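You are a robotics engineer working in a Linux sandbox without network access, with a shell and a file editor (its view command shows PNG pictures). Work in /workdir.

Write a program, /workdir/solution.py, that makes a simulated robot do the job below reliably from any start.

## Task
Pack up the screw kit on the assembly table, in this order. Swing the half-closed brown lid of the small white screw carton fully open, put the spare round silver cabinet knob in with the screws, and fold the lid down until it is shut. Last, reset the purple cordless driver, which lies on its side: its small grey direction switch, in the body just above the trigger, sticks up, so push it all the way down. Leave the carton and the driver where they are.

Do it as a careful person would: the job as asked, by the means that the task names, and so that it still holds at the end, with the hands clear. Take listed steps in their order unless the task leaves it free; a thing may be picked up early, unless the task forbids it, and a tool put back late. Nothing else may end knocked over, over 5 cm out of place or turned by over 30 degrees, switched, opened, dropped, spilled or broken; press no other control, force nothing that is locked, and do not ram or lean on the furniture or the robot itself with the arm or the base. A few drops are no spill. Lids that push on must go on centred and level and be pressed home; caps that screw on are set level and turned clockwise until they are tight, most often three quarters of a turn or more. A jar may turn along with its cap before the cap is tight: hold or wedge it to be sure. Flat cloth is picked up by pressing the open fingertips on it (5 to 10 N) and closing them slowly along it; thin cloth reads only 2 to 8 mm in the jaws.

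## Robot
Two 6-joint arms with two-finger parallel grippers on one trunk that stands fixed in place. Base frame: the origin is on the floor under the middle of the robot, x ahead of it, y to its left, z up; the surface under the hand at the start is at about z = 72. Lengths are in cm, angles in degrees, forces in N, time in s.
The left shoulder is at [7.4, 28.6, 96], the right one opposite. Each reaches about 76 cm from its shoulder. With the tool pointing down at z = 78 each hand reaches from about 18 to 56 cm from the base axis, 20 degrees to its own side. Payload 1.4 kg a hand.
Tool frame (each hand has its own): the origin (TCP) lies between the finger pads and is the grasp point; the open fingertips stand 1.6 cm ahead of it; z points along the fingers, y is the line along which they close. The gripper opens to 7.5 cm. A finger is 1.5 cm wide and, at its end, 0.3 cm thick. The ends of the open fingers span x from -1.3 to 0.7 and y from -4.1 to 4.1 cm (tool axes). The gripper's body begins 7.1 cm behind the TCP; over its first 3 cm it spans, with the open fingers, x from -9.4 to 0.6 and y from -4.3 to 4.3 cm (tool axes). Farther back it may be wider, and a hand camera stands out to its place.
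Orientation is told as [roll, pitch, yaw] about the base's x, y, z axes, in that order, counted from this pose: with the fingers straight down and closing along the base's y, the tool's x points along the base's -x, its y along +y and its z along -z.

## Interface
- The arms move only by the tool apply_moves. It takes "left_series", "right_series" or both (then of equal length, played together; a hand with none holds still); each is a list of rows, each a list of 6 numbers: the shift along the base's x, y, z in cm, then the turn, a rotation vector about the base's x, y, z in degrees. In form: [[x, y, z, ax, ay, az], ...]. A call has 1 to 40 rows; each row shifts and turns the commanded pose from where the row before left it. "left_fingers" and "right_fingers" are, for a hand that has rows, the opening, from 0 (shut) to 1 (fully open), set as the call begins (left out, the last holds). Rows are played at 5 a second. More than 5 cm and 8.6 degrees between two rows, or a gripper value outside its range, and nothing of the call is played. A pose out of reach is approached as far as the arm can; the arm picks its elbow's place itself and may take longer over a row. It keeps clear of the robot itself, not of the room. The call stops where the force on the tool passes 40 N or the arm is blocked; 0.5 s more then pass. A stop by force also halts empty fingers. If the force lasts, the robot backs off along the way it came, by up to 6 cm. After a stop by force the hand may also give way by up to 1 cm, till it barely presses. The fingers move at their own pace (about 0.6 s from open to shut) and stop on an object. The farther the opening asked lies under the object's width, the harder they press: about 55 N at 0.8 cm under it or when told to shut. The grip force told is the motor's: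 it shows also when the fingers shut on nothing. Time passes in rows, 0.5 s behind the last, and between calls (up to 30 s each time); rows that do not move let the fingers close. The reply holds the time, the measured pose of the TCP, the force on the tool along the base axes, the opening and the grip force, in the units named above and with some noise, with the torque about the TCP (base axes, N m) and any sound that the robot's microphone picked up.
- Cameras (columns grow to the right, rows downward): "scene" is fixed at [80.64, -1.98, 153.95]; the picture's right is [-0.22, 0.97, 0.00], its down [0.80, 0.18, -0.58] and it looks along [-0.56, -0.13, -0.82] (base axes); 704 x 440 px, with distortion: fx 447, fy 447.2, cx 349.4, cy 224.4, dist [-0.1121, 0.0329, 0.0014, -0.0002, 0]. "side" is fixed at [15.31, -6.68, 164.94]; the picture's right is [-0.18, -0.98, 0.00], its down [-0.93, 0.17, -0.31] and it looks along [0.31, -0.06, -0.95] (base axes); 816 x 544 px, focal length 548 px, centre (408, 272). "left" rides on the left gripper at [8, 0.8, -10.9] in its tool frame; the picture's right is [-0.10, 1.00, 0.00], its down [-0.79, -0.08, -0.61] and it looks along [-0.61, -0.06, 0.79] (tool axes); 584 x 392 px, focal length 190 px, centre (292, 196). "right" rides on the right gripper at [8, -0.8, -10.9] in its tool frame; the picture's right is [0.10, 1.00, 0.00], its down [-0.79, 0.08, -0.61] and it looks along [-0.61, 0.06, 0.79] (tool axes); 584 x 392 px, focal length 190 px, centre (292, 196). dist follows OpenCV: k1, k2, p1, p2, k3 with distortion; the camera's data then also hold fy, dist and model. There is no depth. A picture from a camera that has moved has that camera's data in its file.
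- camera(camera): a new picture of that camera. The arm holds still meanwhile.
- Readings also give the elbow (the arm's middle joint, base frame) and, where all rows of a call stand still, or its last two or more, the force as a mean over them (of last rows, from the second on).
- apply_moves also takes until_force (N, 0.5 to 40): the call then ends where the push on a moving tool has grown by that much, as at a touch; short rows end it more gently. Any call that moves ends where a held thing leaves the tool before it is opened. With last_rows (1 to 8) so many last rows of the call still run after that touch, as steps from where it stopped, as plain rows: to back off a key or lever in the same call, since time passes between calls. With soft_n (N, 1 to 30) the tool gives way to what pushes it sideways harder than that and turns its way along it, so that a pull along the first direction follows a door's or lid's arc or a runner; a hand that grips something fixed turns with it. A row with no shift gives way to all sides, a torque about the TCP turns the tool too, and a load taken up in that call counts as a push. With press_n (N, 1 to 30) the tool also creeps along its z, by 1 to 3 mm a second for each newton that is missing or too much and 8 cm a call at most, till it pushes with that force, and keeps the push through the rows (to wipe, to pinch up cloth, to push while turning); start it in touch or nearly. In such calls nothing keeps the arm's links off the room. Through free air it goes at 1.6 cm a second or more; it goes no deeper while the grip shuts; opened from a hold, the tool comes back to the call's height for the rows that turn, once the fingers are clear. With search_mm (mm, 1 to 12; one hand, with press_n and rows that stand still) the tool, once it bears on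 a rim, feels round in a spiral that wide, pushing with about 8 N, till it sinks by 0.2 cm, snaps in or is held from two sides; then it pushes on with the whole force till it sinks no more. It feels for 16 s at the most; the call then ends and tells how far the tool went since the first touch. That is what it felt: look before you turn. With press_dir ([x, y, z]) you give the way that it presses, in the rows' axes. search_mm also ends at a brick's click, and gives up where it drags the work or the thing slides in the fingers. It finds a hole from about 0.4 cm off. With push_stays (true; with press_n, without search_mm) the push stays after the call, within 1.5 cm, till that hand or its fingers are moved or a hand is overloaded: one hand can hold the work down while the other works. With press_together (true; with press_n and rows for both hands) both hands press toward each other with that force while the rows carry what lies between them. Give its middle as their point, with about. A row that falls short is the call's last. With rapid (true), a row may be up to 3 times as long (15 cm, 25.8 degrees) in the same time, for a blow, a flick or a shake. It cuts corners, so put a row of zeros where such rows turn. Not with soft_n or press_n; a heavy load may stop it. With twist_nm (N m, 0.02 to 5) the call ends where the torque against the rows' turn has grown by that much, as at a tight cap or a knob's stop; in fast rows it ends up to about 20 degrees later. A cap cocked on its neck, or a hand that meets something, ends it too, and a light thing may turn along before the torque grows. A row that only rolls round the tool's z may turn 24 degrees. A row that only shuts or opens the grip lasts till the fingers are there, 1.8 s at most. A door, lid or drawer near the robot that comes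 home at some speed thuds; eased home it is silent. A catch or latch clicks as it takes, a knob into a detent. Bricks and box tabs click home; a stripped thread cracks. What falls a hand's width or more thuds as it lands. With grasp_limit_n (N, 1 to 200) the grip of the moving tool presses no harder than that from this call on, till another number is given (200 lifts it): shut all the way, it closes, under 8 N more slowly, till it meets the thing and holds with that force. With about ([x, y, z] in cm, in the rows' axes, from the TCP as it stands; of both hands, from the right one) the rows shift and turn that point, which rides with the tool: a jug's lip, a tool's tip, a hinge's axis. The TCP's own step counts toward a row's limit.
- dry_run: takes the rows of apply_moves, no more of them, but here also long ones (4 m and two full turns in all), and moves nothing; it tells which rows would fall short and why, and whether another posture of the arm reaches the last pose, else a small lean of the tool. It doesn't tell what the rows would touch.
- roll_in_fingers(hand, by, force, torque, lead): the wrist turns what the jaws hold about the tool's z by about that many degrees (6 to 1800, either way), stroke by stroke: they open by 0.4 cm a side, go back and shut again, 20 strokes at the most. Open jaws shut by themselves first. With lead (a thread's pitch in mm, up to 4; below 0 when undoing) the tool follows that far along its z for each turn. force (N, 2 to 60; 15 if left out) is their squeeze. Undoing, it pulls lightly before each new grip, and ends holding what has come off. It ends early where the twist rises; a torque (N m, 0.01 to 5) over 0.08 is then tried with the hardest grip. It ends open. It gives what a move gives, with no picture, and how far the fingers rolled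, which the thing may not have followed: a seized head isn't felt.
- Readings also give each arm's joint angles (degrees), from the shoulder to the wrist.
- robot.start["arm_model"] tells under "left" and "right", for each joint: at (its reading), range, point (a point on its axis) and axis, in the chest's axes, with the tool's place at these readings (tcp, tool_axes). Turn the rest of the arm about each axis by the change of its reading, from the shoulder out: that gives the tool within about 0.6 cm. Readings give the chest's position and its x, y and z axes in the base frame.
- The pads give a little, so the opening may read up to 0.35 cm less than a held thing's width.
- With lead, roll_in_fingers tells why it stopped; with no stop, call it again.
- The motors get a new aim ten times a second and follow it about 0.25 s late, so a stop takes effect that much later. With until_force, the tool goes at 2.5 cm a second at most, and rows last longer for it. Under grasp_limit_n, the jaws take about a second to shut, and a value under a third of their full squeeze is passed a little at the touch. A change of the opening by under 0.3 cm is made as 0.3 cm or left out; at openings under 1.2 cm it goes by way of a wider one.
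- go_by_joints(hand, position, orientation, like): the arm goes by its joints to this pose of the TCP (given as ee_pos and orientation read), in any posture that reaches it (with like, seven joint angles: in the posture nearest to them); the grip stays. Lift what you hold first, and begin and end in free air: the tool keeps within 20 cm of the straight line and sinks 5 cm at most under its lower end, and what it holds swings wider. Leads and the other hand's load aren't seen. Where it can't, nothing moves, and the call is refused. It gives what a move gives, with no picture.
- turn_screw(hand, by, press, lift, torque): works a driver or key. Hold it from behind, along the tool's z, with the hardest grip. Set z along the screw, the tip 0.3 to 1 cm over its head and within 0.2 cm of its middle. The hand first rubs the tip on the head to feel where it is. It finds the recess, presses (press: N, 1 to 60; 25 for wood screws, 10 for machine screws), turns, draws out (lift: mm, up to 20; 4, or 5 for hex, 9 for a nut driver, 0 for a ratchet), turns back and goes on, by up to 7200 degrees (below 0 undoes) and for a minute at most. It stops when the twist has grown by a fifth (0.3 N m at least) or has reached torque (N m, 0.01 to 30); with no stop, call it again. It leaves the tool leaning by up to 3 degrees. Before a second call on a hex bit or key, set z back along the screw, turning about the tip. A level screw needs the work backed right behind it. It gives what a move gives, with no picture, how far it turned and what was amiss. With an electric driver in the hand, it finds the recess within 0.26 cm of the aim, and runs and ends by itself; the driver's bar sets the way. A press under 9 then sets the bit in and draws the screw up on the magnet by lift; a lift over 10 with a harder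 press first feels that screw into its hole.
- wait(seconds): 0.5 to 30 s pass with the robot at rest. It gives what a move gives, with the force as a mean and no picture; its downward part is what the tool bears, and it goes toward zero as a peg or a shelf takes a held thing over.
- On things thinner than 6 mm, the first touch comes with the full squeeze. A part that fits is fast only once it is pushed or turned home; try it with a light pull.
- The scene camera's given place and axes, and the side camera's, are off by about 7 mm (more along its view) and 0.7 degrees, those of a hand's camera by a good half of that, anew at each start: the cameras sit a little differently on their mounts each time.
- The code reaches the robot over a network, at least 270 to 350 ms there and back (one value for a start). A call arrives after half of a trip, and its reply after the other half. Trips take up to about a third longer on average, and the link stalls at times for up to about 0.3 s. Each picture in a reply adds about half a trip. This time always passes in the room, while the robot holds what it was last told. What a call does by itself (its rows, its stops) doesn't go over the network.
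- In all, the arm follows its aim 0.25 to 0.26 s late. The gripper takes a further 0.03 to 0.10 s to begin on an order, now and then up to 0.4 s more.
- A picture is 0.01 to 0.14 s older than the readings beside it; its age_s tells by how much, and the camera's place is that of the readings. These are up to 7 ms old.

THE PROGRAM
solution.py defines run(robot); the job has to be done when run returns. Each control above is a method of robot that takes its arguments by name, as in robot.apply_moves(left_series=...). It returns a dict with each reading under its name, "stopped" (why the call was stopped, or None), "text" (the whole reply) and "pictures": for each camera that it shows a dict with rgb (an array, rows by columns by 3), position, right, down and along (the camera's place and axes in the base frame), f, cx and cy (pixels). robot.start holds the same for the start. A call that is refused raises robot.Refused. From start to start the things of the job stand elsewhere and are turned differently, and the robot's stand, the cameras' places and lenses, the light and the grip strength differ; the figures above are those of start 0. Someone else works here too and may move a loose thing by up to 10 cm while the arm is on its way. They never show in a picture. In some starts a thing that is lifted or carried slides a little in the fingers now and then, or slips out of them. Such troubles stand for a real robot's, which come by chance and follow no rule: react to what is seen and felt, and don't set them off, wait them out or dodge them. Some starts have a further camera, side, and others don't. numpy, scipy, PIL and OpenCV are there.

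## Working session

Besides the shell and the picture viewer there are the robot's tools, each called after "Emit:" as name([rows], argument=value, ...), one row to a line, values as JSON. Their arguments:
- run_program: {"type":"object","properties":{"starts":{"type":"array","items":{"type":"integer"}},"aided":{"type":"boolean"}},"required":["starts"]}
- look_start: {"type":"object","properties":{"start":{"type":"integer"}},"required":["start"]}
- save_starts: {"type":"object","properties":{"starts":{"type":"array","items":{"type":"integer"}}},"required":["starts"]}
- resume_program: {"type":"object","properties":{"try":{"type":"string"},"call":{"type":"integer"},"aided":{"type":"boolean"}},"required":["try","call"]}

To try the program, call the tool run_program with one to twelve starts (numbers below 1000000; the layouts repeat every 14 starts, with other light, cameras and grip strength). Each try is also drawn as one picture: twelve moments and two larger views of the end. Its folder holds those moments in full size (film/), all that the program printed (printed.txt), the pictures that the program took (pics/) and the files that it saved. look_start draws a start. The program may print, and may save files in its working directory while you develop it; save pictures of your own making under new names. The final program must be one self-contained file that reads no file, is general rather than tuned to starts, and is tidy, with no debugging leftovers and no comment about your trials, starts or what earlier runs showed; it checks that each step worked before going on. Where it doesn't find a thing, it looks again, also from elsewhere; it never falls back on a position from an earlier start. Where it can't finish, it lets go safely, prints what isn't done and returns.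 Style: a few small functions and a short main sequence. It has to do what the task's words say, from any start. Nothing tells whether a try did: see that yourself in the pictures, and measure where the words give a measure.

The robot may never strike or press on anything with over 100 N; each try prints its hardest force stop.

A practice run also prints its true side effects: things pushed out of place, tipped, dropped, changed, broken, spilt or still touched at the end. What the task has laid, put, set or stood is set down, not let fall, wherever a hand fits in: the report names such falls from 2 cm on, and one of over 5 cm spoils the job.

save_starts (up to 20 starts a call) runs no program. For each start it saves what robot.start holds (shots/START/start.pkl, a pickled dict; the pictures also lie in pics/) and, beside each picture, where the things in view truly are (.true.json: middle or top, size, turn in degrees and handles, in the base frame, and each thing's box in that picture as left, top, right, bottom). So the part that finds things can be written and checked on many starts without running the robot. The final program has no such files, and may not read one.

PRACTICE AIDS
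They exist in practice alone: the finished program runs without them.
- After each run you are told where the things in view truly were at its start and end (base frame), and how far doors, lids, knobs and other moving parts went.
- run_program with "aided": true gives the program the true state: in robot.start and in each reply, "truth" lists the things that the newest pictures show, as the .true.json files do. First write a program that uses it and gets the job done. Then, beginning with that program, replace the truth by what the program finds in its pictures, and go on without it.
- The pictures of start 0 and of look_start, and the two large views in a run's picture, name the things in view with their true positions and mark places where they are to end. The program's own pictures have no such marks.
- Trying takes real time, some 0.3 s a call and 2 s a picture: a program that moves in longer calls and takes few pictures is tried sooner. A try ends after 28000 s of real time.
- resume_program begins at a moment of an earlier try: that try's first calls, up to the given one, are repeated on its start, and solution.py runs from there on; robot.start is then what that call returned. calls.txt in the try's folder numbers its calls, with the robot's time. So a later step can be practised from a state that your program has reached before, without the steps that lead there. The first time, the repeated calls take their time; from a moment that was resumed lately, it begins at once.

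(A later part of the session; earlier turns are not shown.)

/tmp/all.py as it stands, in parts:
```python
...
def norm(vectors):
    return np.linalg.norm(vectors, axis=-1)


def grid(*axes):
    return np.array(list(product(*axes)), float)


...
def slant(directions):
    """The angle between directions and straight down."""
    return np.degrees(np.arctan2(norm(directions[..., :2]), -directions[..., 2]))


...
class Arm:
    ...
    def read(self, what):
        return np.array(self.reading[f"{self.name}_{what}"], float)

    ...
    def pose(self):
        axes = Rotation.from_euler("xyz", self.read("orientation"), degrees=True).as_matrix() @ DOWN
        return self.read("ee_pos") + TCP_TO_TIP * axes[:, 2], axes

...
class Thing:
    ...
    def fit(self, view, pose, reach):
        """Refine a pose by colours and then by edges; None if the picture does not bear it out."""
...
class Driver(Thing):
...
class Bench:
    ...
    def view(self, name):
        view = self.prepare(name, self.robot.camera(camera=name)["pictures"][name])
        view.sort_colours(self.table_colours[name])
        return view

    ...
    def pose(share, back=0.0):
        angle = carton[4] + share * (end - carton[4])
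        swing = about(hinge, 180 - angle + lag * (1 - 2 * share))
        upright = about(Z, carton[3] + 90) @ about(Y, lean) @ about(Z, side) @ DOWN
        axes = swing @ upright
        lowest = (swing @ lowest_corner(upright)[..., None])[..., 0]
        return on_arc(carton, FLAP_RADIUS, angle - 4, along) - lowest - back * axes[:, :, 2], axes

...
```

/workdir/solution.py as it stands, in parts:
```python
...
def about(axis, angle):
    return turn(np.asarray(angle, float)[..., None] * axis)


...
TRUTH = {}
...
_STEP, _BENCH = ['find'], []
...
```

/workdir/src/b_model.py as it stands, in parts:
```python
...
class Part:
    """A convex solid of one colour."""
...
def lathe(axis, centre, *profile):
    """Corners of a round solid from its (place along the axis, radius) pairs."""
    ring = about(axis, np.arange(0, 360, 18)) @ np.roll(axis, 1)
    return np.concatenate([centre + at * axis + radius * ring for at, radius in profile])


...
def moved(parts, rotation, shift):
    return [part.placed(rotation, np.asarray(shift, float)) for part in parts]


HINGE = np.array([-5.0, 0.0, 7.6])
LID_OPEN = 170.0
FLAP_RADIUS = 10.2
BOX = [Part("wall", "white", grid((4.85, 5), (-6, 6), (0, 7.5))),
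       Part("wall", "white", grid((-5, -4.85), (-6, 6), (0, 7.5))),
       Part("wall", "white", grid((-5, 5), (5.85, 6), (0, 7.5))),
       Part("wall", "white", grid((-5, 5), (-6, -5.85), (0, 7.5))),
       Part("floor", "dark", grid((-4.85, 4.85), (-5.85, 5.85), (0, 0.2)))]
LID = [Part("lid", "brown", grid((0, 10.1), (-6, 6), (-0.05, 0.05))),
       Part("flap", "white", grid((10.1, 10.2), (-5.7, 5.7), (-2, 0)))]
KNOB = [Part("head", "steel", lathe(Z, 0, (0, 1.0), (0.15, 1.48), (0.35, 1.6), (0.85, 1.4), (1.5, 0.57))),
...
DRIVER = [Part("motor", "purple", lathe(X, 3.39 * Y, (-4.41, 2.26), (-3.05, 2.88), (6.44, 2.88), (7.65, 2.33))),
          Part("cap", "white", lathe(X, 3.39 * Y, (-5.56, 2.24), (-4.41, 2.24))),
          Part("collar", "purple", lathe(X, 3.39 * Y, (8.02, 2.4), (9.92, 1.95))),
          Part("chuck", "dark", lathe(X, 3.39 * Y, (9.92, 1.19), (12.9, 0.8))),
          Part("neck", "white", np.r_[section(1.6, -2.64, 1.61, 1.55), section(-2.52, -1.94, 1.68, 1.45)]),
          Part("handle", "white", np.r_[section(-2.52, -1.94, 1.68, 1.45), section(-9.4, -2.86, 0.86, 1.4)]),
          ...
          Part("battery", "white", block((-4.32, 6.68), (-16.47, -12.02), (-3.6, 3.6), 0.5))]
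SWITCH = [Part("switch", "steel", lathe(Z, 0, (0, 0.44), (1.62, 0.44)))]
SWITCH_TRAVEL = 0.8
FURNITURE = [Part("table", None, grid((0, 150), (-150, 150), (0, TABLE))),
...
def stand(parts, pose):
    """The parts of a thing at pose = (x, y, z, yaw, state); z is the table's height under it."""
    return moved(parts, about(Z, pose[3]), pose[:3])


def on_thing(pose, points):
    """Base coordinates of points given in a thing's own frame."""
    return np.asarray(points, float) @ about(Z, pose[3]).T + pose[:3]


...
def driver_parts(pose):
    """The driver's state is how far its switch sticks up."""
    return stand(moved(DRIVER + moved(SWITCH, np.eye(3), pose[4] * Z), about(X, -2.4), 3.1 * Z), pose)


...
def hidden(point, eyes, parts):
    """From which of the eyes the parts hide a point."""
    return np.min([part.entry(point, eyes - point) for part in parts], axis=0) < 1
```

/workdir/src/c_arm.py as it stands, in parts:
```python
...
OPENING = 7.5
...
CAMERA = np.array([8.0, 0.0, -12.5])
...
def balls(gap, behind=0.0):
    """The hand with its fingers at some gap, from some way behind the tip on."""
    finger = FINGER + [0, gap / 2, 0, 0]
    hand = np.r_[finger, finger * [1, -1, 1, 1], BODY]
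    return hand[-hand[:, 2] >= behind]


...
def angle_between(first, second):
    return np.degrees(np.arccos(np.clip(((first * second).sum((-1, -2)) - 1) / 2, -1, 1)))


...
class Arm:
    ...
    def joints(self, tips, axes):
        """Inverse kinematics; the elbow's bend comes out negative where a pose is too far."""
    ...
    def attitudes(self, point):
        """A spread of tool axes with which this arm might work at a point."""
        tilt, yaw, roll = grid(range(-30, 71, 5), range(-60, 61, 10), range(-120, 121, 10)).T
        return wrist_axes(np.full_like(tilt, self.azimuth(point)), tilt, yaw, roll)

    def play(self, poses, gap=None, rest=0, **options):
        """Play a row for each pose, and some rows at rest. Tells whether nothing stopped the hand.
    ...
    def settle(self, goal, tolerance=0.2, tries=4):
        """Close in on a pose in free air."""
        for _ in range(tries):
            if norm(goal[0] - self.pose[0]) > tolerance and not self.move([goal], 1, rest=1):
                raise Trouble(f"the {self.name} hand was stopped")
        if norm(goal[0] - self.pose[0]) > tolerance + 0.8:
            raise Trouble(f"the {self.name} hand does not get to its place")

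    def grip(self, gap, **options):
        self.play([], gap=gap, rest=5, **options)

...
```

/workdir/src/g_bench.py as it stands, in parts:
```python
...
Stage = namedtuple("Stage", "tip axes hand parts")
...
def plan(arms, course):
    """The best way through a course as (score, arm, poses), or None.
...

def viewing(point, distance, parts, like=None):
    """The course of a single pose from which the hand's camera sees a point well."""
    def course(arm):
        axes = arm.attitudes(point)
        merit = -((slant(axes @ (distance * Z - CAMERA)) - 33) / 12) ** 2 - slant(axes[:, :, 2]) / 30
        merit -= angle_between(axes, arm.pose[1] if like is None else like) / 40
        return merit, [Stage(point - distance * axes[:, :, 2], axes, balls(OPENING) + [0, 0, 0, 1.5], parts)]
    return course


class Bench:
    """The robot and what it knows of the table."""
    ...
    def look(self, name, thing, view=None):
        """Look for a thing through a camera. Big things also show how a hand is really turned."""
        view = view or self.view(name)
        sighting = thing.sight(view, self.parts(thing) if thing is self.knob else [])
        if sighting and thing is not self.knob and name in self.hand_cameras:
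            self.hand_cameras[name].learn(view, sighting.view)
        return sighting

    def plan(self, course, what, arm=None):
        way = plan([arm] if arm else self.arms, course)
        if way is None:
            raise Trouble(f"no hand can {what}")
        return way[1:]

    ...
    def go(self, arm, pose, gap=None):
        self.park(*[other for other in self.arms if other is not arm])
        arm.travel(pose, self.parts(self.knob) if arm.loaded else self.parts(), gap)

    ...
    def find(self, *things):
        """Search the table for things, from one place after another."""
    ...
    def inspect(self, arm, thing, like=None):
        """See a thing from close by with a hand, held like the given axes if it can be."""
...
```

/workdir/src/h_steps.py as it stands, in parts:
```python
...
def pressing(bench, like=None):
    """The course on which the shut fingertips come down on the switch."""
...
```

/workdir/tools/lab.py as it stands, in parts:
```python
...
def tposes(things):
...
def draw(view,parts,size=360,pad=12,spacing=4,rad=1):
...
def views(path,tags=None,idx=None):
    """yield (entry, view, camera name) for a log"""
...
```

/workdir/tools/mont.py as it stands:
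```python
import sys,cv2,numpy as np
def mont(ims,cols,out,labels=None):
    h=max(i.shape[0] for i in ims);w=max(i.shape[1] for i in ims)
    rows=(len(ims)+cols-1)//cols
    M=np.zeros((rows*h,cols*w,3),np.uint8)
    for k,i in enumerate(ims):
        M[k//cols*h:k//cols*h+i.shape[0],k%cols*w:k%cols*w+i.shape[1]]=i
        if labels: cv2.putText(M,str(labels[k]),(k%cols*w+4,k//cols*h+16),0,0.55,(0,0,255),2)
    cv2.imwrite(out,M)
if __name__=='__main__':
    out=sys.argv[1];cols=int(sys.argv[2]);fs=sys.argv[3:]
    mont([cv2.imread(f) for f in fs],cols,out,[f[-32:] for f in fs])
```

```bash
cd /workdir && cat src/h_steps.py src/t_dbg.py tools/lab.py
```

```text
# ---------------------------------------------------------------- the lid

def sweeping(bench, target):
    """The course on which the shut fingers get behind the lid and push it round to an angle."""
    carton = bench.carton.pose
    now, sign = carton[4], np.sign(target - carton[4]) if 10 < target < 160 else np.sign(target - 90)
    arc = np.linspace(now + 5 * sign, target, 2 + int(abs(target - now) / 15))
    way = [(12.5, now - 26 * sign), (9.7, now - 26 * sign), (8, now - 10 * sign)] + [(7.7, angle) for angle in arc]
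    pushing = about(Z, carton[3]) @ X * -sign

    def course(arm):
        axes = arm.attitudes(carton[:3])
        merit = -(norm(axes[:, :2, 2] - 0.3 * pushing[:2]) / 0.4) ** 2 + np.minimum(axes[:, :, 0] @ pushing + 0.3, 0) * 3
        stages = []
        for at, (radius, angle) in enumerate(way):
            lid = now if at == 0 else np.clip(angle + 45 * sign, 0, LID_OPEN)
            stages.append(Stage(on_arc(carton, radius, angle) - lowest_corner(axes), axes,
                                balls(0, 0 if at == 0 else 2.5), bench.parts_with_lid(lid)))
        return merit, stages
    return course


def sweep_lid(bench, target, depth):
    """Push the lid to the end of its travel, and aim some depth beyond."""
    what = "push the lid round"
    arm, poses = bench.plan(sweeping(bench, target), what)
    bench.inspect(arm, bench.carton, poses[0][1])
    arm, poses = bench.plan(sweeping(bench, target), what, arm)
    (first, axes), last = poses[0], poses[-1][0]
    bench.go(arm, (first - 2 * axes[:, 2], axes), 0)
    arm.settle(poses[0], 0.5)
    if arm.move(poses[1:-2] + [(last + 2 * Z, axes)], 1.2) and arm.move([(last + 0.8 * Z, axes)], 0.6):
        arm.move([(last - depth * Z, axes)], 0.4, rest=2)
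    arm.move([(arm.pose[0] + 5 * Z - 1.5 * axes[:, 2], axes)])
    bench.carton.pose[4] = target
    return bench.inspect(arm, bench.carton).pose[4]


def pinching(bench):
    """The course on which the fingers take the open lid by its flap and swing it partly up."""
    carton = bench.carton.pose
    side, lean, along, end, lag = grid((0, 180), range(-50, 51, 5), (-3, 0, 3), (120, 128, 136, 144), (0, 6, 12)).T
    hinge = about(Z, carton[3]) @ Y

    def pose(share, back=0.0):
        angle = carton[4] + share * (end - carton[4])
        swing = about(hinge, 180 - angle + lag * (1 - 2 * share))
        upright = about(Z, carton[3] + 90) @ about(Y, lean) @ about(Z, side) @ DOWN
        axes = swing @ upright
        lowest = (swing @ lowest_corner(upright)[..., None])[..., 0]
        return on_arc(carton, FLAP_RADIUS, angle - 4, along) - lowest - back * axes[:, :, 2], axes

    def course(arm):
        around = bench.parts(bench.carton) + stand(BOX, carton)
        stages = [Stage(*pose(0, 3.5), balls(3.5), bench.parts()), Stage(*pose(0), balls(3.5, 2.5), bench.parts())]
        stages += [Stage(*pose(share), balls(0), around) for share in (0.2, 0.4, 0.6, 0.8, 1)]
        merit = -(lean / 35) ** 2 - abs(along) / 10 - ((end - 120) / 16) ** 2 - (lag / 9) ** 2
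        return merit, stages + [Stage(*pose(1, 3.5), balls(3), around)]
    return course


def raise_lid(bench):
    """Swing the open lid up far enough for a finger to get behind it."""
    what = "take the lid by its flap"
    arm, poses = bench.plan(pinching(bench), what)
    bench.inspect(arm, bench.carton, poses[0][1])
    arm, poses = bench.plan(pinching(bench), what, arm)
    bench.go(arm, poses[0], 3.5)
    arm.move([((poses[0][0] + poses[1][0]) / 2, poses[1][1])], 1)
    arm.settle(poses[1], 0.3, 2)
    arm.grip(0, grasp_limit_n=5)
    arm.move(poses[2:-1], 1)
    arm.grip(3)
    tip, axes = arm.pose
    arm.move([(tip + poses[-1][0] - poses[-2][0] + Z, axes)], 1)
    bench.carton.pose[4] = 130
    bench.inspect(arm, bench.carton)


def open_lid(bench):
    for depth in (0.6, 1.0, 1.4):
        if sweep_lid(bench, LID_OPEN, depth) > LID_OPEN - 4:
            return
    raise Trouble("the lid does not go all the way back")


def shut_lid(bench):
    for depth in (0.7, 1.1, 1.5):
        if bench.carton.pose[4] > 150:
            raise_lid(bench)
        if bench.carton.pose[4] <= 150 and sweep_lid(bench, 0, depth) < 3:
            return
    raise Trouble("the lid does not go all the way down")


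# ---------------------------------------------------------------- the knob

GRASP_GAP = 5.5


def grasping(knob, parts, like=None):
    """The course on which open fingers come down round the knob: its stem if upright, else its head."""
    height = 0.6 if 45 < knob[4] < 135 else 1.55

    def course(arm):
        axes = arm.attitudes(knob[:3])
        axes = axes[np.abs(axes[:, 2, 1]) < 0.25]
        tips = knob[:3] - axes @ [-0.35, 0, -1] * [1, 1, 0] + (height - lowest_corner(axes)[:, 2:]) * Z
        hover = tips - 5 * axes[:, :, 2]
        merit = -(axes[:, 2, 1] / 0.13) ** 2 - slant(axes[:, :, 2]) / 30 - slant(knob[:3] - hover - axes @ CAMERA) / 30
        for point in knob[:3] + grid((-1.5, 1.5), (-1.5, 1.5), [1.5]):
            merit -= hidden(point, hover + axes @ CAMERA, parts)
        if like is not None:
            merit -= angle_between(axes, like) / 10
        things = [part for part in parts if part.name != "table"]
        return merit, [Stage(hover, axes, balls(GRASP_GAP), parts), Stage((hover + tips) / 2, axes, balls(GRASP_GAP), parts),
                       Stage(tips, axes, balls(GRASP_GAP, 2.5), parts), Stage(tips, axes, balls(GRASP_GAP), things)]
    return course


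def pick_knob(bench):
    """Take the knob off the table. Returns the arm, and the knob's middle in its tool axes."""
    knob, arm, like = bench.knob, None, None
    for _ in range(5):
        arm, poses = bench.plan(grasping(knob.pose, bench.parts(knob), like), "take the knob", arm)
        hover, axes = poses[0]
        if like is not None and angle_between(axes, like) < 8 and norm(hover - arm.pose[0]) < 1.8:
            break
        bench.go(arm, poses[0], GRASP_GAP)
        before, like = knob.pose, axes
        if not bench.look(arm.name, knob):
            bench.find(knob)
        if norm(knob.pose[:2] - before[:2]) > 4 or norm(hover - arm.pose[0]) > 4:
            arm, like = None, None
    else:
        raise Trouble("the knob does not stay in its place")
    arm.settle(poses[1], 0.3, 3)
    arm.settle(poses[2], 0.25, 3)
    arm.grip(0, grasp_limit_n=40)
    tip, axes = arm.pose
    arm.loaded = arm.gap > 0.7
    if not arm.loaded:
        arm.grip(GRASP_GAP)
    arm.move([(tip + 1.5 * Z, axes), (hover + Z, axes)], 1)
    check_hold(arm)
    return arm, (knob.pose[:3] + Z - tip) @ axes


def check_hold(arm):
    arm.loaded = arm.loaded and arm.gap > 0.7
    if not arm.loaded:
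        raise Trouble("the knob is not in the fingers")


def set_down(arm, poses, back):
    """Lower the held knob through some poses, open the fingers and draw back by a shift."""
    for pose in poses:
        arm.move([pose], 0.8, rest=1)
        check_hold(arm)
    arm.grip(max(arm.gap + 1, 3.6))
    arm.loaded = False
    tip, axes = arm.pose
    arm.move([(tip + back, axes)])


def placing(bench, held):
    """The course on which the held knob goes straight down into the carton."""
    carton, parts = bench.carton.pose, bench.parts(bench.knob)
    hand = np.r_[balls(4), [[*held, 1.7]]]

    def course(arm):
        axes = arm.attitudes(carton[:3])
        local = (hand[:, :3] - held) @ np.swapaxes(axes, -1, -2) @ about(Z, carton[3]) + 2.2 * Z
        radii = np.where(local[..., 2] - hand[:, 3] < 8, hand[:, 3], -99)[..., None]
        middle = ((local + radii).max(1) + (local - radii).min(1)) / 2 * [1, 1, 0]
        tips = on_thing(carton, 2.2 * Z - middle) - axes @ held
        walls = [part for part in parts if part.name not in ("floor", "table")]
        merit = -slant(axes[:, :, 2]) / 30 - angle_between(axes, arm.pose[1]) / 90
        return merit, [Stage(tips + up * Z, axes, hand, walls) for up in (9.5, 5, 1.5, 0)]
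    return course


def pack_knob(bench):
    arm, held = pick_knob(bench)
    what = "reach into the carton"
    bench.go(arm, bench.plan(placing(bench, held), what, arm)[1][0])
    check_hold(arm)
    if not bench.look(arm.name, bench.carton):
        bench.inspect(arm, bench.carton)
    poses = bench.plan(placing(bench, held), what, arm)[1]
    bench.go(arm, poses[0])
    arm.settle(poses[0], 0.5, 2)
    set_down(arm, poses[1:], 10.5 * Z)
    bench.knob.pose = None
    bench.inspect(arm, bench.carton)


# ---------------------------------------------------------------- the switch

def pressing(bench, like=None):
    """The course on which the shut fingertips come down on the switch."""
    driver = bench.driver.pose
    flush = on_thing(driver, [0, 0.07, 4.72])
    parts = bench.parts()
    beside = [part for part in parts if part.name not in ("switch", "neck", "handle")]

    def course(arm):
        axes = arm.attitudes(flush)
        tips = flush - lowest_corner(axes)
        hover = tips + 2 * Z - 3 * axes[:, :, 2]
        merit = -(slant(axes[:, :, 2]) / 30) ** 2 - (slant(flush - hover - axes @ CAMERA) / 40) ** 2 - (axes[:, 2, 0] / 0.4) ** 2
        for point in flush + grid((-0.3, 0.3), (-0.3, 0.3), [0.1]):
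            merit -= hidden(point, hover + axes @ CAMERA, beside)
        if like is not None:
            merit -= angle_between(axes, like) / 10
        return merit, [Stage(hover, axes, balls(0), parts), Stage(tips + 2 * Z, axes, balls(0, 1), beside),
                       Stage(tips, axes, balls(0, 1) - [0, 0, 0, 0.5], beside), Stage(tips - Z, axes, balls(0, 9), parts)]
    return course


def reset_switch(bench):
    driver, what = bench.driver, "press the switch"
    arm, poses = bench.plan(pressing(bench), what)
    bench.inspect(arm, driver, poses[0][1])
    for depth in (0.8,):
        arm, poses = bench.plan(pressing(bench), what, arm)
        bench.go(arm, poses[0], 0)
        if not bench.look(arm.name, driver):
            bench.inspect(arm, driver)
        hover, above, (flush, axes), _ = bench.plan(pressing(bench, poses[0][1]), what, arm)[1]
        arm.settle(above, 0.2)
        arm.settle((flush + 1.3 * Z, axes), 0.15)
        arm.move([(flush - depth * Z, axes)], 0.4, rest=2)
        arm.move([(flush + 3 * Z, axes), hover], 1)
        bench.look(arm.name, driver)


# ---------------------------------------------------------------- the job

def run(robot):
    bench = Bench(robot)
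    bench.find(*bench.things)
    open_lid(bench)
    pack_knob(bench)
    shut_lid(bench)
    reset_switch(bench)
    bench.park()


import pickle, time, traceback
np.set_printoptions(precision=2, suppress=True, linewidth=160)
LOG = []
TRUTH = {}


def _truth(reply):
    T = {t['name']: t for t in reply.get('truth', [])}
    TRUTH.clear()
    if 'open screw carton' in T:
        c = T['open screw carton']
        TRUTH['carton'] = np.array([*c['centre'][:2], 72, c['yaw'] + 180, T.get('carton lid', {}).get('now', np.nan)])
    if 'cabinet knob' in T:
        c = T['cabinet knob']
        TRUTH['knob'] = np.array([*c['centre'][:2], c['foot_top_z'][0], 0, c['tilt']])
    if 'cordless driver direction switch' in T:
        c = T['cordless driver direction switch']
        TRUTH['driver'] = np.array([*c['centre'][:2], 72, -18, c['now']])


class _Robot:
    def __init__(self, robot):
        self._r = robot

    def __getattr__(self, name):
        return getattr(self._r, name)

    def camera(self, camera):
        r = self._r.camera(camera=camera)
        e = dict(r)
        e['tag'] = _STEP[-1]
        b = _BENCH[0]
        for arm in b.arms:
            if arm.name == camera:
                e['pose'], e['gap'], e['loaded'] = arm.pose, arm.gap, arm.loaded
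                e['twist'], e['wobble'] = b.hand_cameras[camera].twist, b.hand_cameras[camera].wobble
        e['known'] = {t.name: None if t.pose is None else t.pose.copy() for t in b.things}
        LOG.append(e)
        _truth(r)
        return r


_STEP, _BENCH = ['find'], []
_init, _look, _play, _route = Bench.__init__, Bench.look, Arm.play, Arm.route


def _new_init(self, robot):
    _BENCH.append(self)
    _init(self, robot)


def _new_look(self, name, thing, view=None):
    s = _look(self, name, thing, view)
    txt = f"  #{len(LOG)} {name[:5]} {thing.name} "
    if s:
        d = s.pose - TRUTH.get(thing.name, np.full(5, np.nan))
        d[3] = (d[3] + 180) % 360 - 180
        txt += f"{s.pose.round(1)} c{s.colour:.2f} e{s.edges:.2f}" + (f" err {d.round(1)}" if thing.name in TRUTH else "")
    else:
        txt += f"NOT SEEN {np.array(getattr(thing, 'last', []))}"
    print(txt)
    return s


def _new_play(self, poses, gap=None, rest=0, **options):
    ok = _play(self, poses, gap, rest, **options)
    r = self.reading
    if not ok or 'short' in r['text']:
        print('  STOP', self.name, r['stopped'], '|', [l for l in r['text'].split('\n') if 'short' in l][:1])
    if _VERBOSE:
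        print('    play', self.name[0], len(poses), 'err', (self.pose[0] - poses[-1][0]) if poses else '', 'gap', self.gap, 'F', self.read('ft_force').round(0))
    return ok


def _new_route(self, *a):
    r = _route(self, *a)
    if self.route_score < -1:
        print('  ROUTE', self.route_score)
    return r


def _wrap(f):
    def g(*a, **k):
        _STEP.append(f.__name__)
        print(f.__name__, 't', _BENCH[0].arms[0].reading['t'], _BENCH[0].arms[1].reading['t'])
        try:
            return f(*a, **k)
        finally:
            _STEP.pop()
    return g


_VERBOSE = True
Bench.__init__, Bench.look, Arm.play, Arm.route = _new_init, _new_look, _new_play, _new_route
for _n in ('sweep_lid', 'raise_lid', 'pick_knob', 'pack_knob', 'reset_switch', 'shift_knob', 'press_switch'):
    if _n in globals():
        globals()[_n] = _wrap(globals()[_n])
_run = run


def run(robot):
    try:
        _run(_Robot(robot))
    except Trouble as e:
        print('TROUBLE', e)
    finally:
        pickle.dump([dict(robot.start)] + LOG, open('log.pkl', 'wb'))
import sys,pickle,json,glob,time
sys.path.insert(0,'/workdir/tools')
from mont import mont
import os
SRC=[f for f in sorted(glob.glob('/workdir/src/[a-s]_*.py'))]
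exec(compile(''.join(open(f).read() for f in SRC),'/tmp/all.py','exec'))
open('/tmp/all.py','w').write(''.join(open(f).read() for f in SRC))
np.set_printoptions(precision=2,suppress=True,linewidth=160)
def start(n): return pickle.load(open(f'/workdir/shots/{n}/start.pkl','rb'))
def tposes(things):
    T={t['name']:t for t in things};o={}
    if 'open screw carton' in T:
        c=T['open screw carton'];o['carton']=np.array([*c['centre'][:2],72,c['yaw']+180,T.get('carton lid',{}).get('now',np.nan)])
    if 'cabinet knob' in T:
        c=T['cabinet knob'];o['knob']=np.array([*c['centre'][:2],c['foot_top_z'][0],0,c['tilt']])
    if 'cordless driver' in T:
        c=T['cordless driver'];s=T.get('cordless driver direction switch',{})
        xy=np.array(c['centre'][:2])+(about(Z,c['yaw']+18)@[-1.2,3.2,0])[:2]
        o['driver']=np.array([*s.get('centre',xy)[:2],72,c['yaw'],s.get('now',np.nan)])
    return o
def truth(n):
    things=[t for f in glob.glob(f'/workdir/shots/{n}/pics/*.true.json') for t in json.load(open(f))['things']]
    return tposes(things)
def draw(view,parts,size=360,pad=12,spacing=4,rad=1):
    a,b,s=outline(view,parts,spacing);c=np.concatenate([p.corners for p in parts])
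    uv=view.project(c[a]+s*(c[b]-c[a]))
    if len(uv)==0:return np.zeros((size,size,3),np.uint8)
    mid=(uv.min(0)+uv.max(0))/2;h=(uv.max(0)-uv.min(0)).max()/2+pad;k=size/2/h
    M=np.array([[k,0,size/2-k*mid[0]],[0,k,size/2-k*mid[1]]])
    im=cv2.warpAffine(np.ascontiguousarray(view.rgb[...,::-1]),M,(size,size),flags=cv2.INTER_CUBIC)
    for p in (uv-mid)*k+size/2: cv2.circle(im,tuple((p*8).astype(int)),int(8*rad),(255,0,0),-1,cv2.LINE_AA,3)
    return im
class FakeArm:
    loaded=False
def views(path,tags=None,idx=None):
    """yield (entry, view, camera name) for a log"""
    L=pickle.load(open(path,'rb'));s=L[0];cams={};ref={}
    for h,pic in s['pictures'].items():
        v=View(pic)
        if h in('left','right'):
            a=FakeArm();ax=Rotation.from_euler("xyz",s[h+'_orientation'],degrees=True).as_matrix()@DOWN
            a.pose=(np.array(s[h+'_ee_pos'])+1.6*ax[:,2],ax);a.gap=s[h+'_finger_gap'];cams[h]=HandCamera(a);v=cams[h].correct(v)
        ref[h]=v.table_colour()
    for i,e in enumerate(L[1:],1):
        (name,pic),=e['pictures'].items();e['i']=i
        skip=(tags and e.get('tag') not in tags) or (idx and i not in idx)
        if name in cams:
            if 'pose' not in e: continue
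            c=cams[name];a=c.arm;a.pose=e['pose'];a.gap=e['gap'];a.loaded=e.get('loaded',False)
            c.twist=e.get('twist',np.eye(3));c.wobble=e.get('wobble',3.)
            if skip and a.gap<7:continue
            v=c.correct(View(pic));v.cam=c
        elif not skip: v=View(pic)
        if skip: continue
        v.sort_colours(ref[name])
        yield e,v,name
```

View /workdir/start0/pics/000_scene.png

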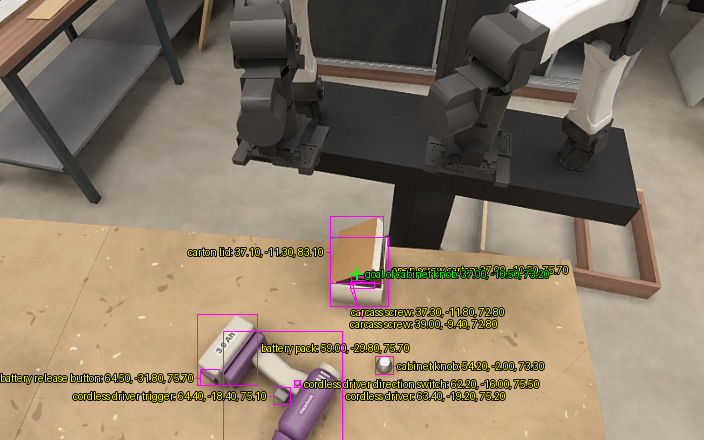

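```bash
cd /workdir && ls runs runs/008* runs/009* && cat runs/009*/printed.txt | head -60; cat tools/mont.py; cat /tmp/pl.py; python3 - <<'E'
import json
for t in json.load(open('shots/0/pics/000_scene.true.json'))['things']: print(t)
E
```

```text
runs:
002_start0
003_start0
004_start0
005_start0
006_start0
007_start1
007_start3
007_start6
007_start8
008_start0
009_start0

runs/008_start0:
calls.txt
film
film.png
log.pkl
pics
printed.txt
solution.py

runs/009_start0:
calls.txt
film
film.png
log.pkl
pics
printed.txt
solution.py
  #1 scene carton [35.9 -9.8 71.5 96.1 41. ] c0.63 e0.97 err [-1.1  0.7 -0.5  0.1  1.2]
  #1 scene driver [ 61.5 -16.1  71.3 341.7   0.8] c0.89 e0.87 err [-0.7 -0.1 -0.7 -0.3 -0. ]
  #1 scene knob [54.1 -1.5 72.   4.2 -0. ] c0.70 e0.83 err [-0.1  0.5 -0.   4.2 -0. ]
  #2 right driver [ 62.5 -16.   71.5 341.6   0.8] c0.86 e0.87 err [ 0.3  0.  -0.5 -0.4 -0. ]
  #3 right driver [ 62.4 -16.2  71.1 341.7   0.8] c0.88 e0.81 err [ 0.2 -0.2 -0.9 -0.3 -0. ]
axes in driver frame [[-0.22  0.97  0.09]
 [ 0.95  0.2   0.24]
 [ 0.22  0.14 -0.97]] [-0.05 -0.17 -0.02]
(-1.4, -2) -> [-1.09 -1.8   5.25] [-0.3 -0.3  2.4] 2.5 [ 62.2 -16.   72.  -18.    0.8]
      up [-1.82 -2.22  5.69]
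(-1.4, -0.8) -> [-1.32 -0.72  5.2 ] [-0.5  0.3  3.8] 2.4 [ 62.2 -16.   72.  -18.    0.8]
      up [-2.06 -1.16  5.51]
(-1.4, -0.4) -> [-1.19 -0.26  5.17] [-2.1  0.3  2.6] 2.5 [ 62.2 -16.   72.  -18.    0.8]
      up [-2.08 -0.59  5.56]
(-1.4, 0) -> [-1.45 -0.04  5.16] [-3.2 -0.2  4.7] 2.5 [ 62.2 -16.   72.  -18.    0.8]
      up [-2.05 -0.38  5.33]
(-1.4, 0.4) -> [-1.28  0.44  6.06] [-1.6  0.7  4.9] 2.5 [ 62.2 -16.   72.  -18.    0.8]
      up [-2.02  0.06  6.32]
(-1.4, 0.8) -> [-1.19  1.01  6.15] [1.1 0.3 4.8] 2.5 [ 62.2 -16.   72.  -18.    0.8]
      up [-1.51  0.76  7.08]
(-1.4, 1.4) -> [-1.13  1.62  6.19] [ 0.2 -0.9  4.2] 2.5 [ 62.2 -16.   72.  -18.    0.8]
      up [-1.74  1.3   7.03]
(-1.4, 3.4) -> [-1.19  3.54  6.1 ] [-2.8 -0.7  4.1] 2.4 [ 62.2 -16.   72.  -18.    0.8]
      up [-1.79  3.22  6.91]
(0, -0.4) -> [ 0.37 -0.24  5.51] [-2.  -0.2  2.8] 2.4 [ 62.2  -16.    72.   -18.     0.42]
t: 124.4
left_ee_pos: [26.06, 44.05, 99.71]
left_orientation: [0.1, -14.7, 35.1]
left_ft_force: [0.6, -0.3, 0.8]
left_mean force: [0.5, 0.17, 0.09]
left_wrist_torque: [0.01, 0.06, 0.04]
left_finger_gap: 7.51
left_grasp_force: 0.1
left_joint angles: [-35.0, -9.8, 0.0, 108.8, 66.2, 90.1, 0.1]
left_elbow: [3.98, 28.61, 122.01]
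right_ee_pos: [62.34, -16.52, 78.22]
right_orientation: [14.8, 5.3, -95.4]
right_ft_force: [-2.0, -0.2, 2.8]
right_mean force: [-3.86, -0.39, 2.92]
right_wrist_torque: [-0.03
      up [-0.31 -0.67  6.24]
  #13 right driver [ 62.4 -15.9  71.3 341.9   0.8] c0.89 e0.82 err [ 0.2  0.1 -0.7 -0.1  0.4]
import sys,cv2,numpy as np
def mont(ims,cols,out,labels=None):
    h=max(i.shape[0] for i in ims);w=max(i.shape[1] for i in ims)
    rows=(len(ims)+cols-1)//cols
    M=np.zeros((rows*h,cols*w,3),np.uint8)
    for k,i in enumerate(ims):
        M[k//cols*h:k//cols*h+i.shape[0],k%cols*w:k%cols*w+i.shape[1]]=i
        if labels: cv2.putText(M,str(labels[k]),(k%cols*w+4,k//cols*h+16),0,0.55,(0,0,255),2)
    cv2.imwrite(out,M)
if __name__=='__main__':
    out=sys.argv[1];cols=int(sys.argv[2]);fs=sys.argv[3:]
    mont([cv2.imread(f) for f in fs],cols,out,[f[-32:] for f in fs])
import sys;sys.path.insert(0,'/workdir/tools')
from lab import *
class FR:
    def __init__(s,n):s.start=start(n)
def show(tag,course,arms):
    t=time.time();w=plan(arms,course)
    if w is None:print('  ',tag,'NONE');return
    sc,arm,poses=w;T=np.array([p[0] for p in poses]);A=np.array([p[1] for p in poses]);j=arm.joints(T,A)
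    print(f'   {tag:6}{arm.name[0]} {sc:5.1f} slack {arm.slack(T,A).min():4.1f} slant {slant(A[0,:,2]):3.0f} {slant(A[-1,:,2]):3.0f} yaw/roll {j[0,4]:4.0f}{j[0,5]:5.0f} {time.time()-t:.1f}s',end=' |' if tag in('open','grasp0','place','shut') else '\n');return w
for n in range(14):
    b=Bench(FR(n));T=truth(n);T.setdefault('driver',np.array([{1:67.2}.get(n%14,62.2),{7:-21,13:-21}.get(n%14,-16),72,-18,.8]))
    for th in b.things:th.pose=np.nan_to_num(T[th.name],nan=.8)
    print(n)
    show('open',sweeping(b,170),b.arms);show('switch',pressing(b),b.arms);show('grasp0',grasping(b.knob.pose,b.parts(b.knob)),b.arms)
    b.carton.pose[4]=170
    w=show('grasp',grasping(b.knob.pose,b.parts(b.knob)),b.arms)
    if w:
        tip,ax=w[2][2];show('place',placing(b,(b.knob.pose[:3]+Z-tip)@ax),[w[1]])
    b.knob.pose=None
    w=show('pinch',pinching(b),b.arms);b.carton.pose[4]=135;show('shut',sweeping(b,0),b.arms);print()
{'name': 'carton lid', 'centre': [37.1, -11.3, 83.1], 'handles': [[36.7, -8.0, 85.9]], 'moves': 'turns', 'axis': [0.99, 0.1, 0.0], 'pivot': [37.5, -15.5, 79.6], 'now': 39.8, 'shut_open': [0.0, 170.0], 'box': [330, 216, 383, 283]}
{'name': 'cabinet knob', 'centre': [54.2, -2.0, 73.3], 'size': [3.2, 3.2, 2.7], 'yaw': 173.0, 'tilt': 0, 'foot_top_z': [72.0, 74.7], 'box': [375, 356, 393, 374]}
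{'name': 'open screw carton', 'centre': [37.0, -10.5, 75.7], 'size': [10.0, 12.0, 7.5], 'yaw': -84.0, 'tilt': 0, 'foot_top_z': [72.0, 79.5], 'box': [330, 237, 388, 306]}
{'name': 'cordless driver direction switch', 'centre': [62.2, -16.0, 75.5], 'handles': [[62.1, -16.1, 73.4]], 'moves': 'slides', 'axis': [0.01, 0.04, 1.0], 'now': 0.8, 'shut_open': [0.0, 0.8], 'box': [294, 380, 300, 387]}
{'name': 'carcass screw', 'centre': [32.7, -11.9, 72.8], 'size': [5.0, 1.0, 1.0], 'yaw': -77.0, 'tilt': 2, 'foot_top_z': [72.2, 73.3]}
{'name': 'carcass screw', 'centre': [37.3, -11.8, 72.8], 'size': [5.0, 1.0, 1.0], 'yaw': -86.0, 'tilt': 2, 'foot_top_z': [72.2, 73.3], 'box': [351, 276, 365, 280]}
{'name': 'carcass screw', 'centre': [34.8, -9.8, 72.8], 'size': [5.0, 1.0, 1.0], 'yaw': -78.0, 'tilt': 2, 'foot_top_z': [72.2, 73.3]}
{'name': 'carcass screw', 'centre': [39.0, -9.4, 72.8], 'size': [5.0, 1.0, 1.0], 'yaw': -82.0, 'tilt': 2, 'foot_top_z': [72.2, 73.3], 'box': [350, 282, 374, 288]}
{'name': 'carcass screw', 'centre': [41.1, -8.7, 72.8], 'size': [5.0, 1.0, 1.0], 'yaw': -78.0, 'tilt': 2, 'foot_top_z': [72.2, 73.3]}
{'name': 'battery pack', 'centre': [59.0, -29.8, 75.7], 'size': [11.2, 7.2, 5.2], 'yaw': -18.0, 'tilt': 87, 'foot_top_z': [72.0, 79.4], 'box': [197, 314, 257, 385]}
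{'name': 'cordless driver', 'centre': [63.4, -19.2, 75.2], 'size': [15.6, 6.2, 17.6], 'yaw': -18.0, 'tilt': 87, 'foot_top_z': [71.7, 78.7], 'box': [223, 331, 342, 456]}
{'name': 'cordless driver trigger', 'centre': [64.4, -18.4, 75.1], 'handles': [[65.2, -18.6, 75.1]], 'moves': 'slides', 'axis': [-0.95, 0.31, 0.0], 'now': -0.0, 'shut_open': [0.0, 0.8], 'box': [273, 387, 290, 404]}
{'name': 'battery release button', 'centre': [64.5, -31.8, 75.7], 'handles': [[65.1, -31.1, 75.7]], 'moves': 'turns', 'axis': [0.01, 0.04, 1.0], 'pivot': [63.9, -33.3, 75.8], 'now': -0.0, 'shut_open': [0.0, 10.0], 'box': [200, 369, 219, 385]}
```

```bash
cd /workdir && python3 - <<'E'
import re
p='src/b_model.py';s=open(p).read()
s=s.replace('HINGE = np.array([-5.0, 0.0, 7.6])','HINGE = np.array([-4.98, 0.0, 7.66])')
s=s.replace('FLAP_RADIUS = 10.2','FLAP_RADIUS = 10.1')
s=s.replace('grid((4.85, 5), (-6, 6)','grid((4.82, 5), (-6, 6)').replace('grid((-5, -4.85), (-6, 6)','grid((-5, -4.82), (-6, 6)')
s=s.replace('(5.85, 6), (0','(5.82, 6), (0').replace('(-6, -5.85), (0','(-6, -5.82), (0')
s=s.replace('grid((-4.85, 4.85), (-5.85, 5.85), (0, 0.2))','grid((-4.82, 4.82), (-5.82, 5.82), (0, 0.1))')
s=s.replace('grid((0, 10.1), (-6, 6), (-0.05, 0.05))','grid((0, 10.04), (-6, 6), (-0.02, 0.02))')
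s=s.replace('grid((10.1, 10.2), (-5.7, 5.7), (-2, 0))','grid((10.01, 10.13), (-5.5, 5.5), (-1.96, 0))')
open(p,'w').write(s)
E
cat > /tmp/sw.py <<'E'
import sys;sys.path.insert(0,'/workdir/tools')
from lab import *
ims=[];lab=[]
for path,idx in (('runs/009_start0/log.pkl',(2,3,13)),('runs/008_start0/log.pkl',None)):
  for e,v,name in views('/workdir/'+path,idx=idx,tags=None if idx else ('reset_switch',)):
    T=tposes(e['truth'])
    d=Driver();d.pose=e['known']['driver'].copy()
    s=d.fit(v,d.pose,3)
    if not s: print(e['i'],'none');continue
    ims.append(draw(s.view,driver_parts(s.pose)[-1:],size=300,pad=14,spacing=3,rad=1));lab.append(f"{e['i']} {T.get('driver',[0]*5)[4]} sl{slant(s.pose[:3]+5*Z-s.view.eye):.0f} d{norm(s.pose[:3]+5*Z-s.view.eye):.0f}")
mont(ims,3,'/workdir/view/a.png',lab)
E
python3 /tmp/sw.py
```

```text
(no output)
```

View /workdir/view/a.png

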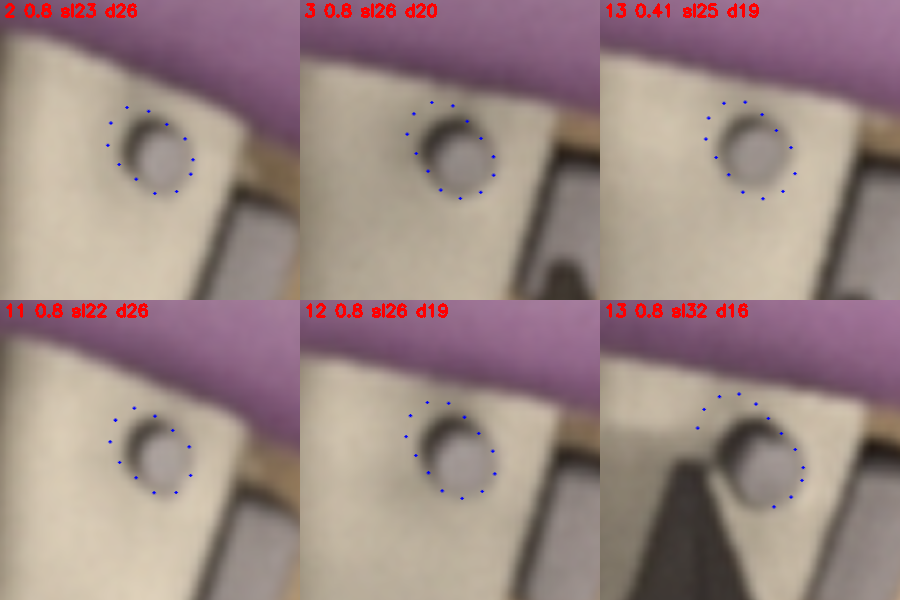

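```bash
cd /workdir && python3 - <<'E'
p='src/h_steps.py';s=open(p).read()
a=s.index('def pressing(');b=s.index('# ---------------------------------------------------------------- the job')
s=s[:a]+'''def pressing(bench, aim=(0, 0), like=None):
    """The course on which the shut fingers come down on the switch, their straight side to the motor."""
    driver, parts = bench.driver.pose, bench.parts()
    spot, to_motor = on_thing(driver, SWITCH_FLUSH + [*aim, 0]), about(Z, driver[3]) @ Y
    beside = [part for part in parts if part.name not in ("switch", "neck", "handle")]

    def course(arm):
        axes = arm.attitudes(spot)
        real = bench.hand_cameras[arm.name].twist @ axes
        dip, bank = -real[:, 2, 0], -real[:, 2, 1]
        tips = spot - 0.75 * real[:, :, 0] - np.clip(bank, -0.2, 0.2)[:, None] * real[:, :, 1]
        merit = 10 * (real[:, :, 0] @ to_motor - 1) - ((dip - 0.12) / 0.1) ** 2 - (bank / 0.25) ** 2
        if like is not None:
            merit -= angle_between(axes, like) / 10
        return merit, [Stage(tips + 5 * Z, axes, balls(OPENING), parts),
                       Stage(tips + 2 * Z, axes, balls(0, 4), beside), Stage(tips, axes, balls(0, 6), beside)]
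    return course


'''+s[b:]
open(p,'w').write(s)
p='src/b_model.py';s=open(p).read()
s=s.replace('SWITCH = [Part("switch", "steel", lathe(Z, 0, (0, 0.44), (1.62, 0.44)))]\n','SWITCH_FLUSH = np.array([0, 0.07, 4.72])\n')
s=s.replace('''    return stand(moved(DRIVER + moved(SWITCH, np.eye(3), pose[4] * Z), about(X, -2.4), 3.1 * Z), pose)''','''    switch = Part("switch", "steel", lathe(Z, 0, (1.5, 0.44), (1.62 + pose[4], 0.44)))
    return stand(moved(DRIVER + [switch], about(X, -2.4), 3.1 * Z), pose)''')
open(p,'w').write(s)
p='src/g_bench.py';s=open(p).read()
s=s.replace('def viewing(point, distance, parts, like=None):','def viewing(point, distance, parts, like=None, aslant=33):').replace('CAMERA)) - 33) / 12','CAMERA)) - aslant) / 12')
open(p,'w').write(s)
p='src/c_arm.py';s=open(p).read()
s=s.replace('''    def grip(self, gap, **options):''','''    def withdraw(self, *shifts):
        """Draw back by some shifts in turn, however hard the hand was pressing."""
        for shift in shifts:
            tip, axes = self.pose
            self.settle((tip + shift, axes), 1.0)

    def grip(self, gap, **options):''')
open(p,'w').write(s)
E
cat > /tmp/body.py <<'E'

def oblique(bench, arm):
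    spot = on_thing(bench.driver.pose, SWITCH_FLUSH)
    def course(arm):
        merit, stages = viewing(spot, 6, bench.parts(), None, 58)(arm)
        merit = merit - 9 * hidden(spot + 0.1 * Z, stages[0].tip + stages[0].axes @ CAMERA, [p for p in bench.parts() if p.name not in ('switch', 'neck')])
        return merit, stages
    pose = bench.plan(course, 'see', arm)[1][0]
    bench.go(arm, pose, OPENING)
    _STEP.append('oblique')
    bench.look(arm.name, bench.driver)
    _STEP.pop()

def _run(robot):
    global _VERBOSE
    _VERBOSE = False
    bench = Bench(robot)
    bench.find(*bench.things)
    driver = bench.driver
    arm, poses = bench.plan(pressing(bench), 'press')
    bench.inspect(arm, driver, poses[0][1])
    oblique(bench, arm)
    for force in (2, 6, 12, 22):
        poses = bench.plan(pressing(bench), 'press', arm)[1]
        bench.go(arm, poses[0], OPENING)
        bench.look(arm.name, driver)
        hover, above, (flush, axes) = bench.plan(pressing(bench, like=poses[0][1]), 'press', arm)[1]
        R = about(Z, driver.pose[3])
        arm.grip(0, grasp_limit_n=40)
        arm.settle(above, 0.15)
        e0 = (arm.pose[0] - flush) @ R
        arm.play([], rest=20, press_n=force, press_dir=[0, 0, -1])
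        real = bench.hand_cameras[arm.name].twist @ arm.pose[1]
        print('force', force, 'before', e0, 'after', (arm.pose[0] - flush) @ R, 'F', arm.read('ft_force').round(0), 'dip/bank', -real[2, :2], 'turned', angle_between(axes, arm.pose[1]).round(1), 'j', arm.joints(*arm.pose).round(0))
        arm.withdraw(4 * Z)
        oblique(bench, arm)
        print('   switch', TRUTH.get('driver'))
        if TRUTH['driver'][4] < 0.02: break
E
cat src/[a-t]_*.py /tmp/body.py > solution.py && python3 -c "import solution" && sed -i 's/^    b.carton.pose\[4\]=170/    b.carton.pose[4]=170/' /tmp/pl.py && python3 /tmp/pl.py 2>&1 | grep -E '^[0-9]|switch' | cut -c1-200 | paste - - | cut -c1-170
```

```text
0	   open  r  -0.0 slack  8.6 slant  22  22 yaw/roll  -15   59 0.4s |   switchr  -1.9 slack  4.4 slant  14  14 yaw/roll  -10 -108 0.1s
1	   open  r  -0.6 slack  6.4 slant  31  31 yaw/roll   17  -96 0.4s |   switchr  -3.8 slack 17.5 slant  27  27 yaw/roll   -9  -98 0.1s
2	   open  l  -0.0 slack 37.2 slant  18  18 yaw/roll  -14   61 0.3s |   switchr  -1.8 slack  4.6 slant  14  14 yaw/roll  -10 -108 0.1s
3	   open  r  -0.0 slack 36.2 slant  22  22 yaw/roll   22  -54 0.6s |   switchr  -1.8 slack  4.4 slant  14  14 yaw/roll  -10 -108 0.1s
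4	   open  l  -0.0 slack  8.2 slant  20  20 yaw/roll   19  -59 0.2s |   switchr  -1.9 slack  9.8 slant  18  18 yaw/roll  -10 -108 0.1s
5	   open  r  -0.0 slack 31.2 slant  22  22 yaw/roll   22  -56 0.6s |   switchr  -1.7 slack  4.6 slant  14  14 yaw/roll  -10 -108 0.1s
6	   open  l  -0.0 slack 37.2 slant  18  18 yaw/roll  -15   59 0.3s |   switchr  -1.8 slack  4.5 slant  14  14 yaw/roll  -10 -108 0.1s
7	   open  l  -0.2 slack 14.7 slant  25  25 yaw/roll  -24   79 0.3s |   switchr  -0.9 slack  9.9 slant  14  14 yaw/roll  -10 -108 0.1s
8	   open  r  -0.0 slack 24.5 slant  21  21 yaw/roll   20    0 1.0s |   switchr  -1.9 slack  4.4 slant  14  14 yaw/roll  -10 -108 0.1s
9	   open  r  -0.8 slack  9.1 slant  31  31 yaw/roll   18  -85 0.5s |   switchr  -1.8 slack  4.4 slant  14  14 yaw/roll  -10 -108 0.1s
10	   open  r  -0.7 slack  8.3 slant  20  20 yaw/roll   19  -82 1.3s |   switchr  -1.9 slack  4.4 slant  14  14 yaw/roll  -10 -108 0.1s
11	   open  r  -0.1 slack 36.0 slant  20  20 yaw/roll   -4   69 0.4s |   switchr  -1.8 slack  4.6 slant  14  14 yaw/roll  -10 -108 0.1s
12	   open  l  -0.0 slack 13.9 slant  20  20 yaw/roll    2 -104 0.3s |   switchr  -1.9 slack  9.8 slant  18  18 yaw/roll  -10 -108 0.1s
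13	   open  r  -0.0 slack 31.4 slant  20  20 yaw/roll    3  -81 0.4s |   switchr  -0.9 slack  9.9 slant  14  14 yaw/roll  -10 -108 0.1s
```

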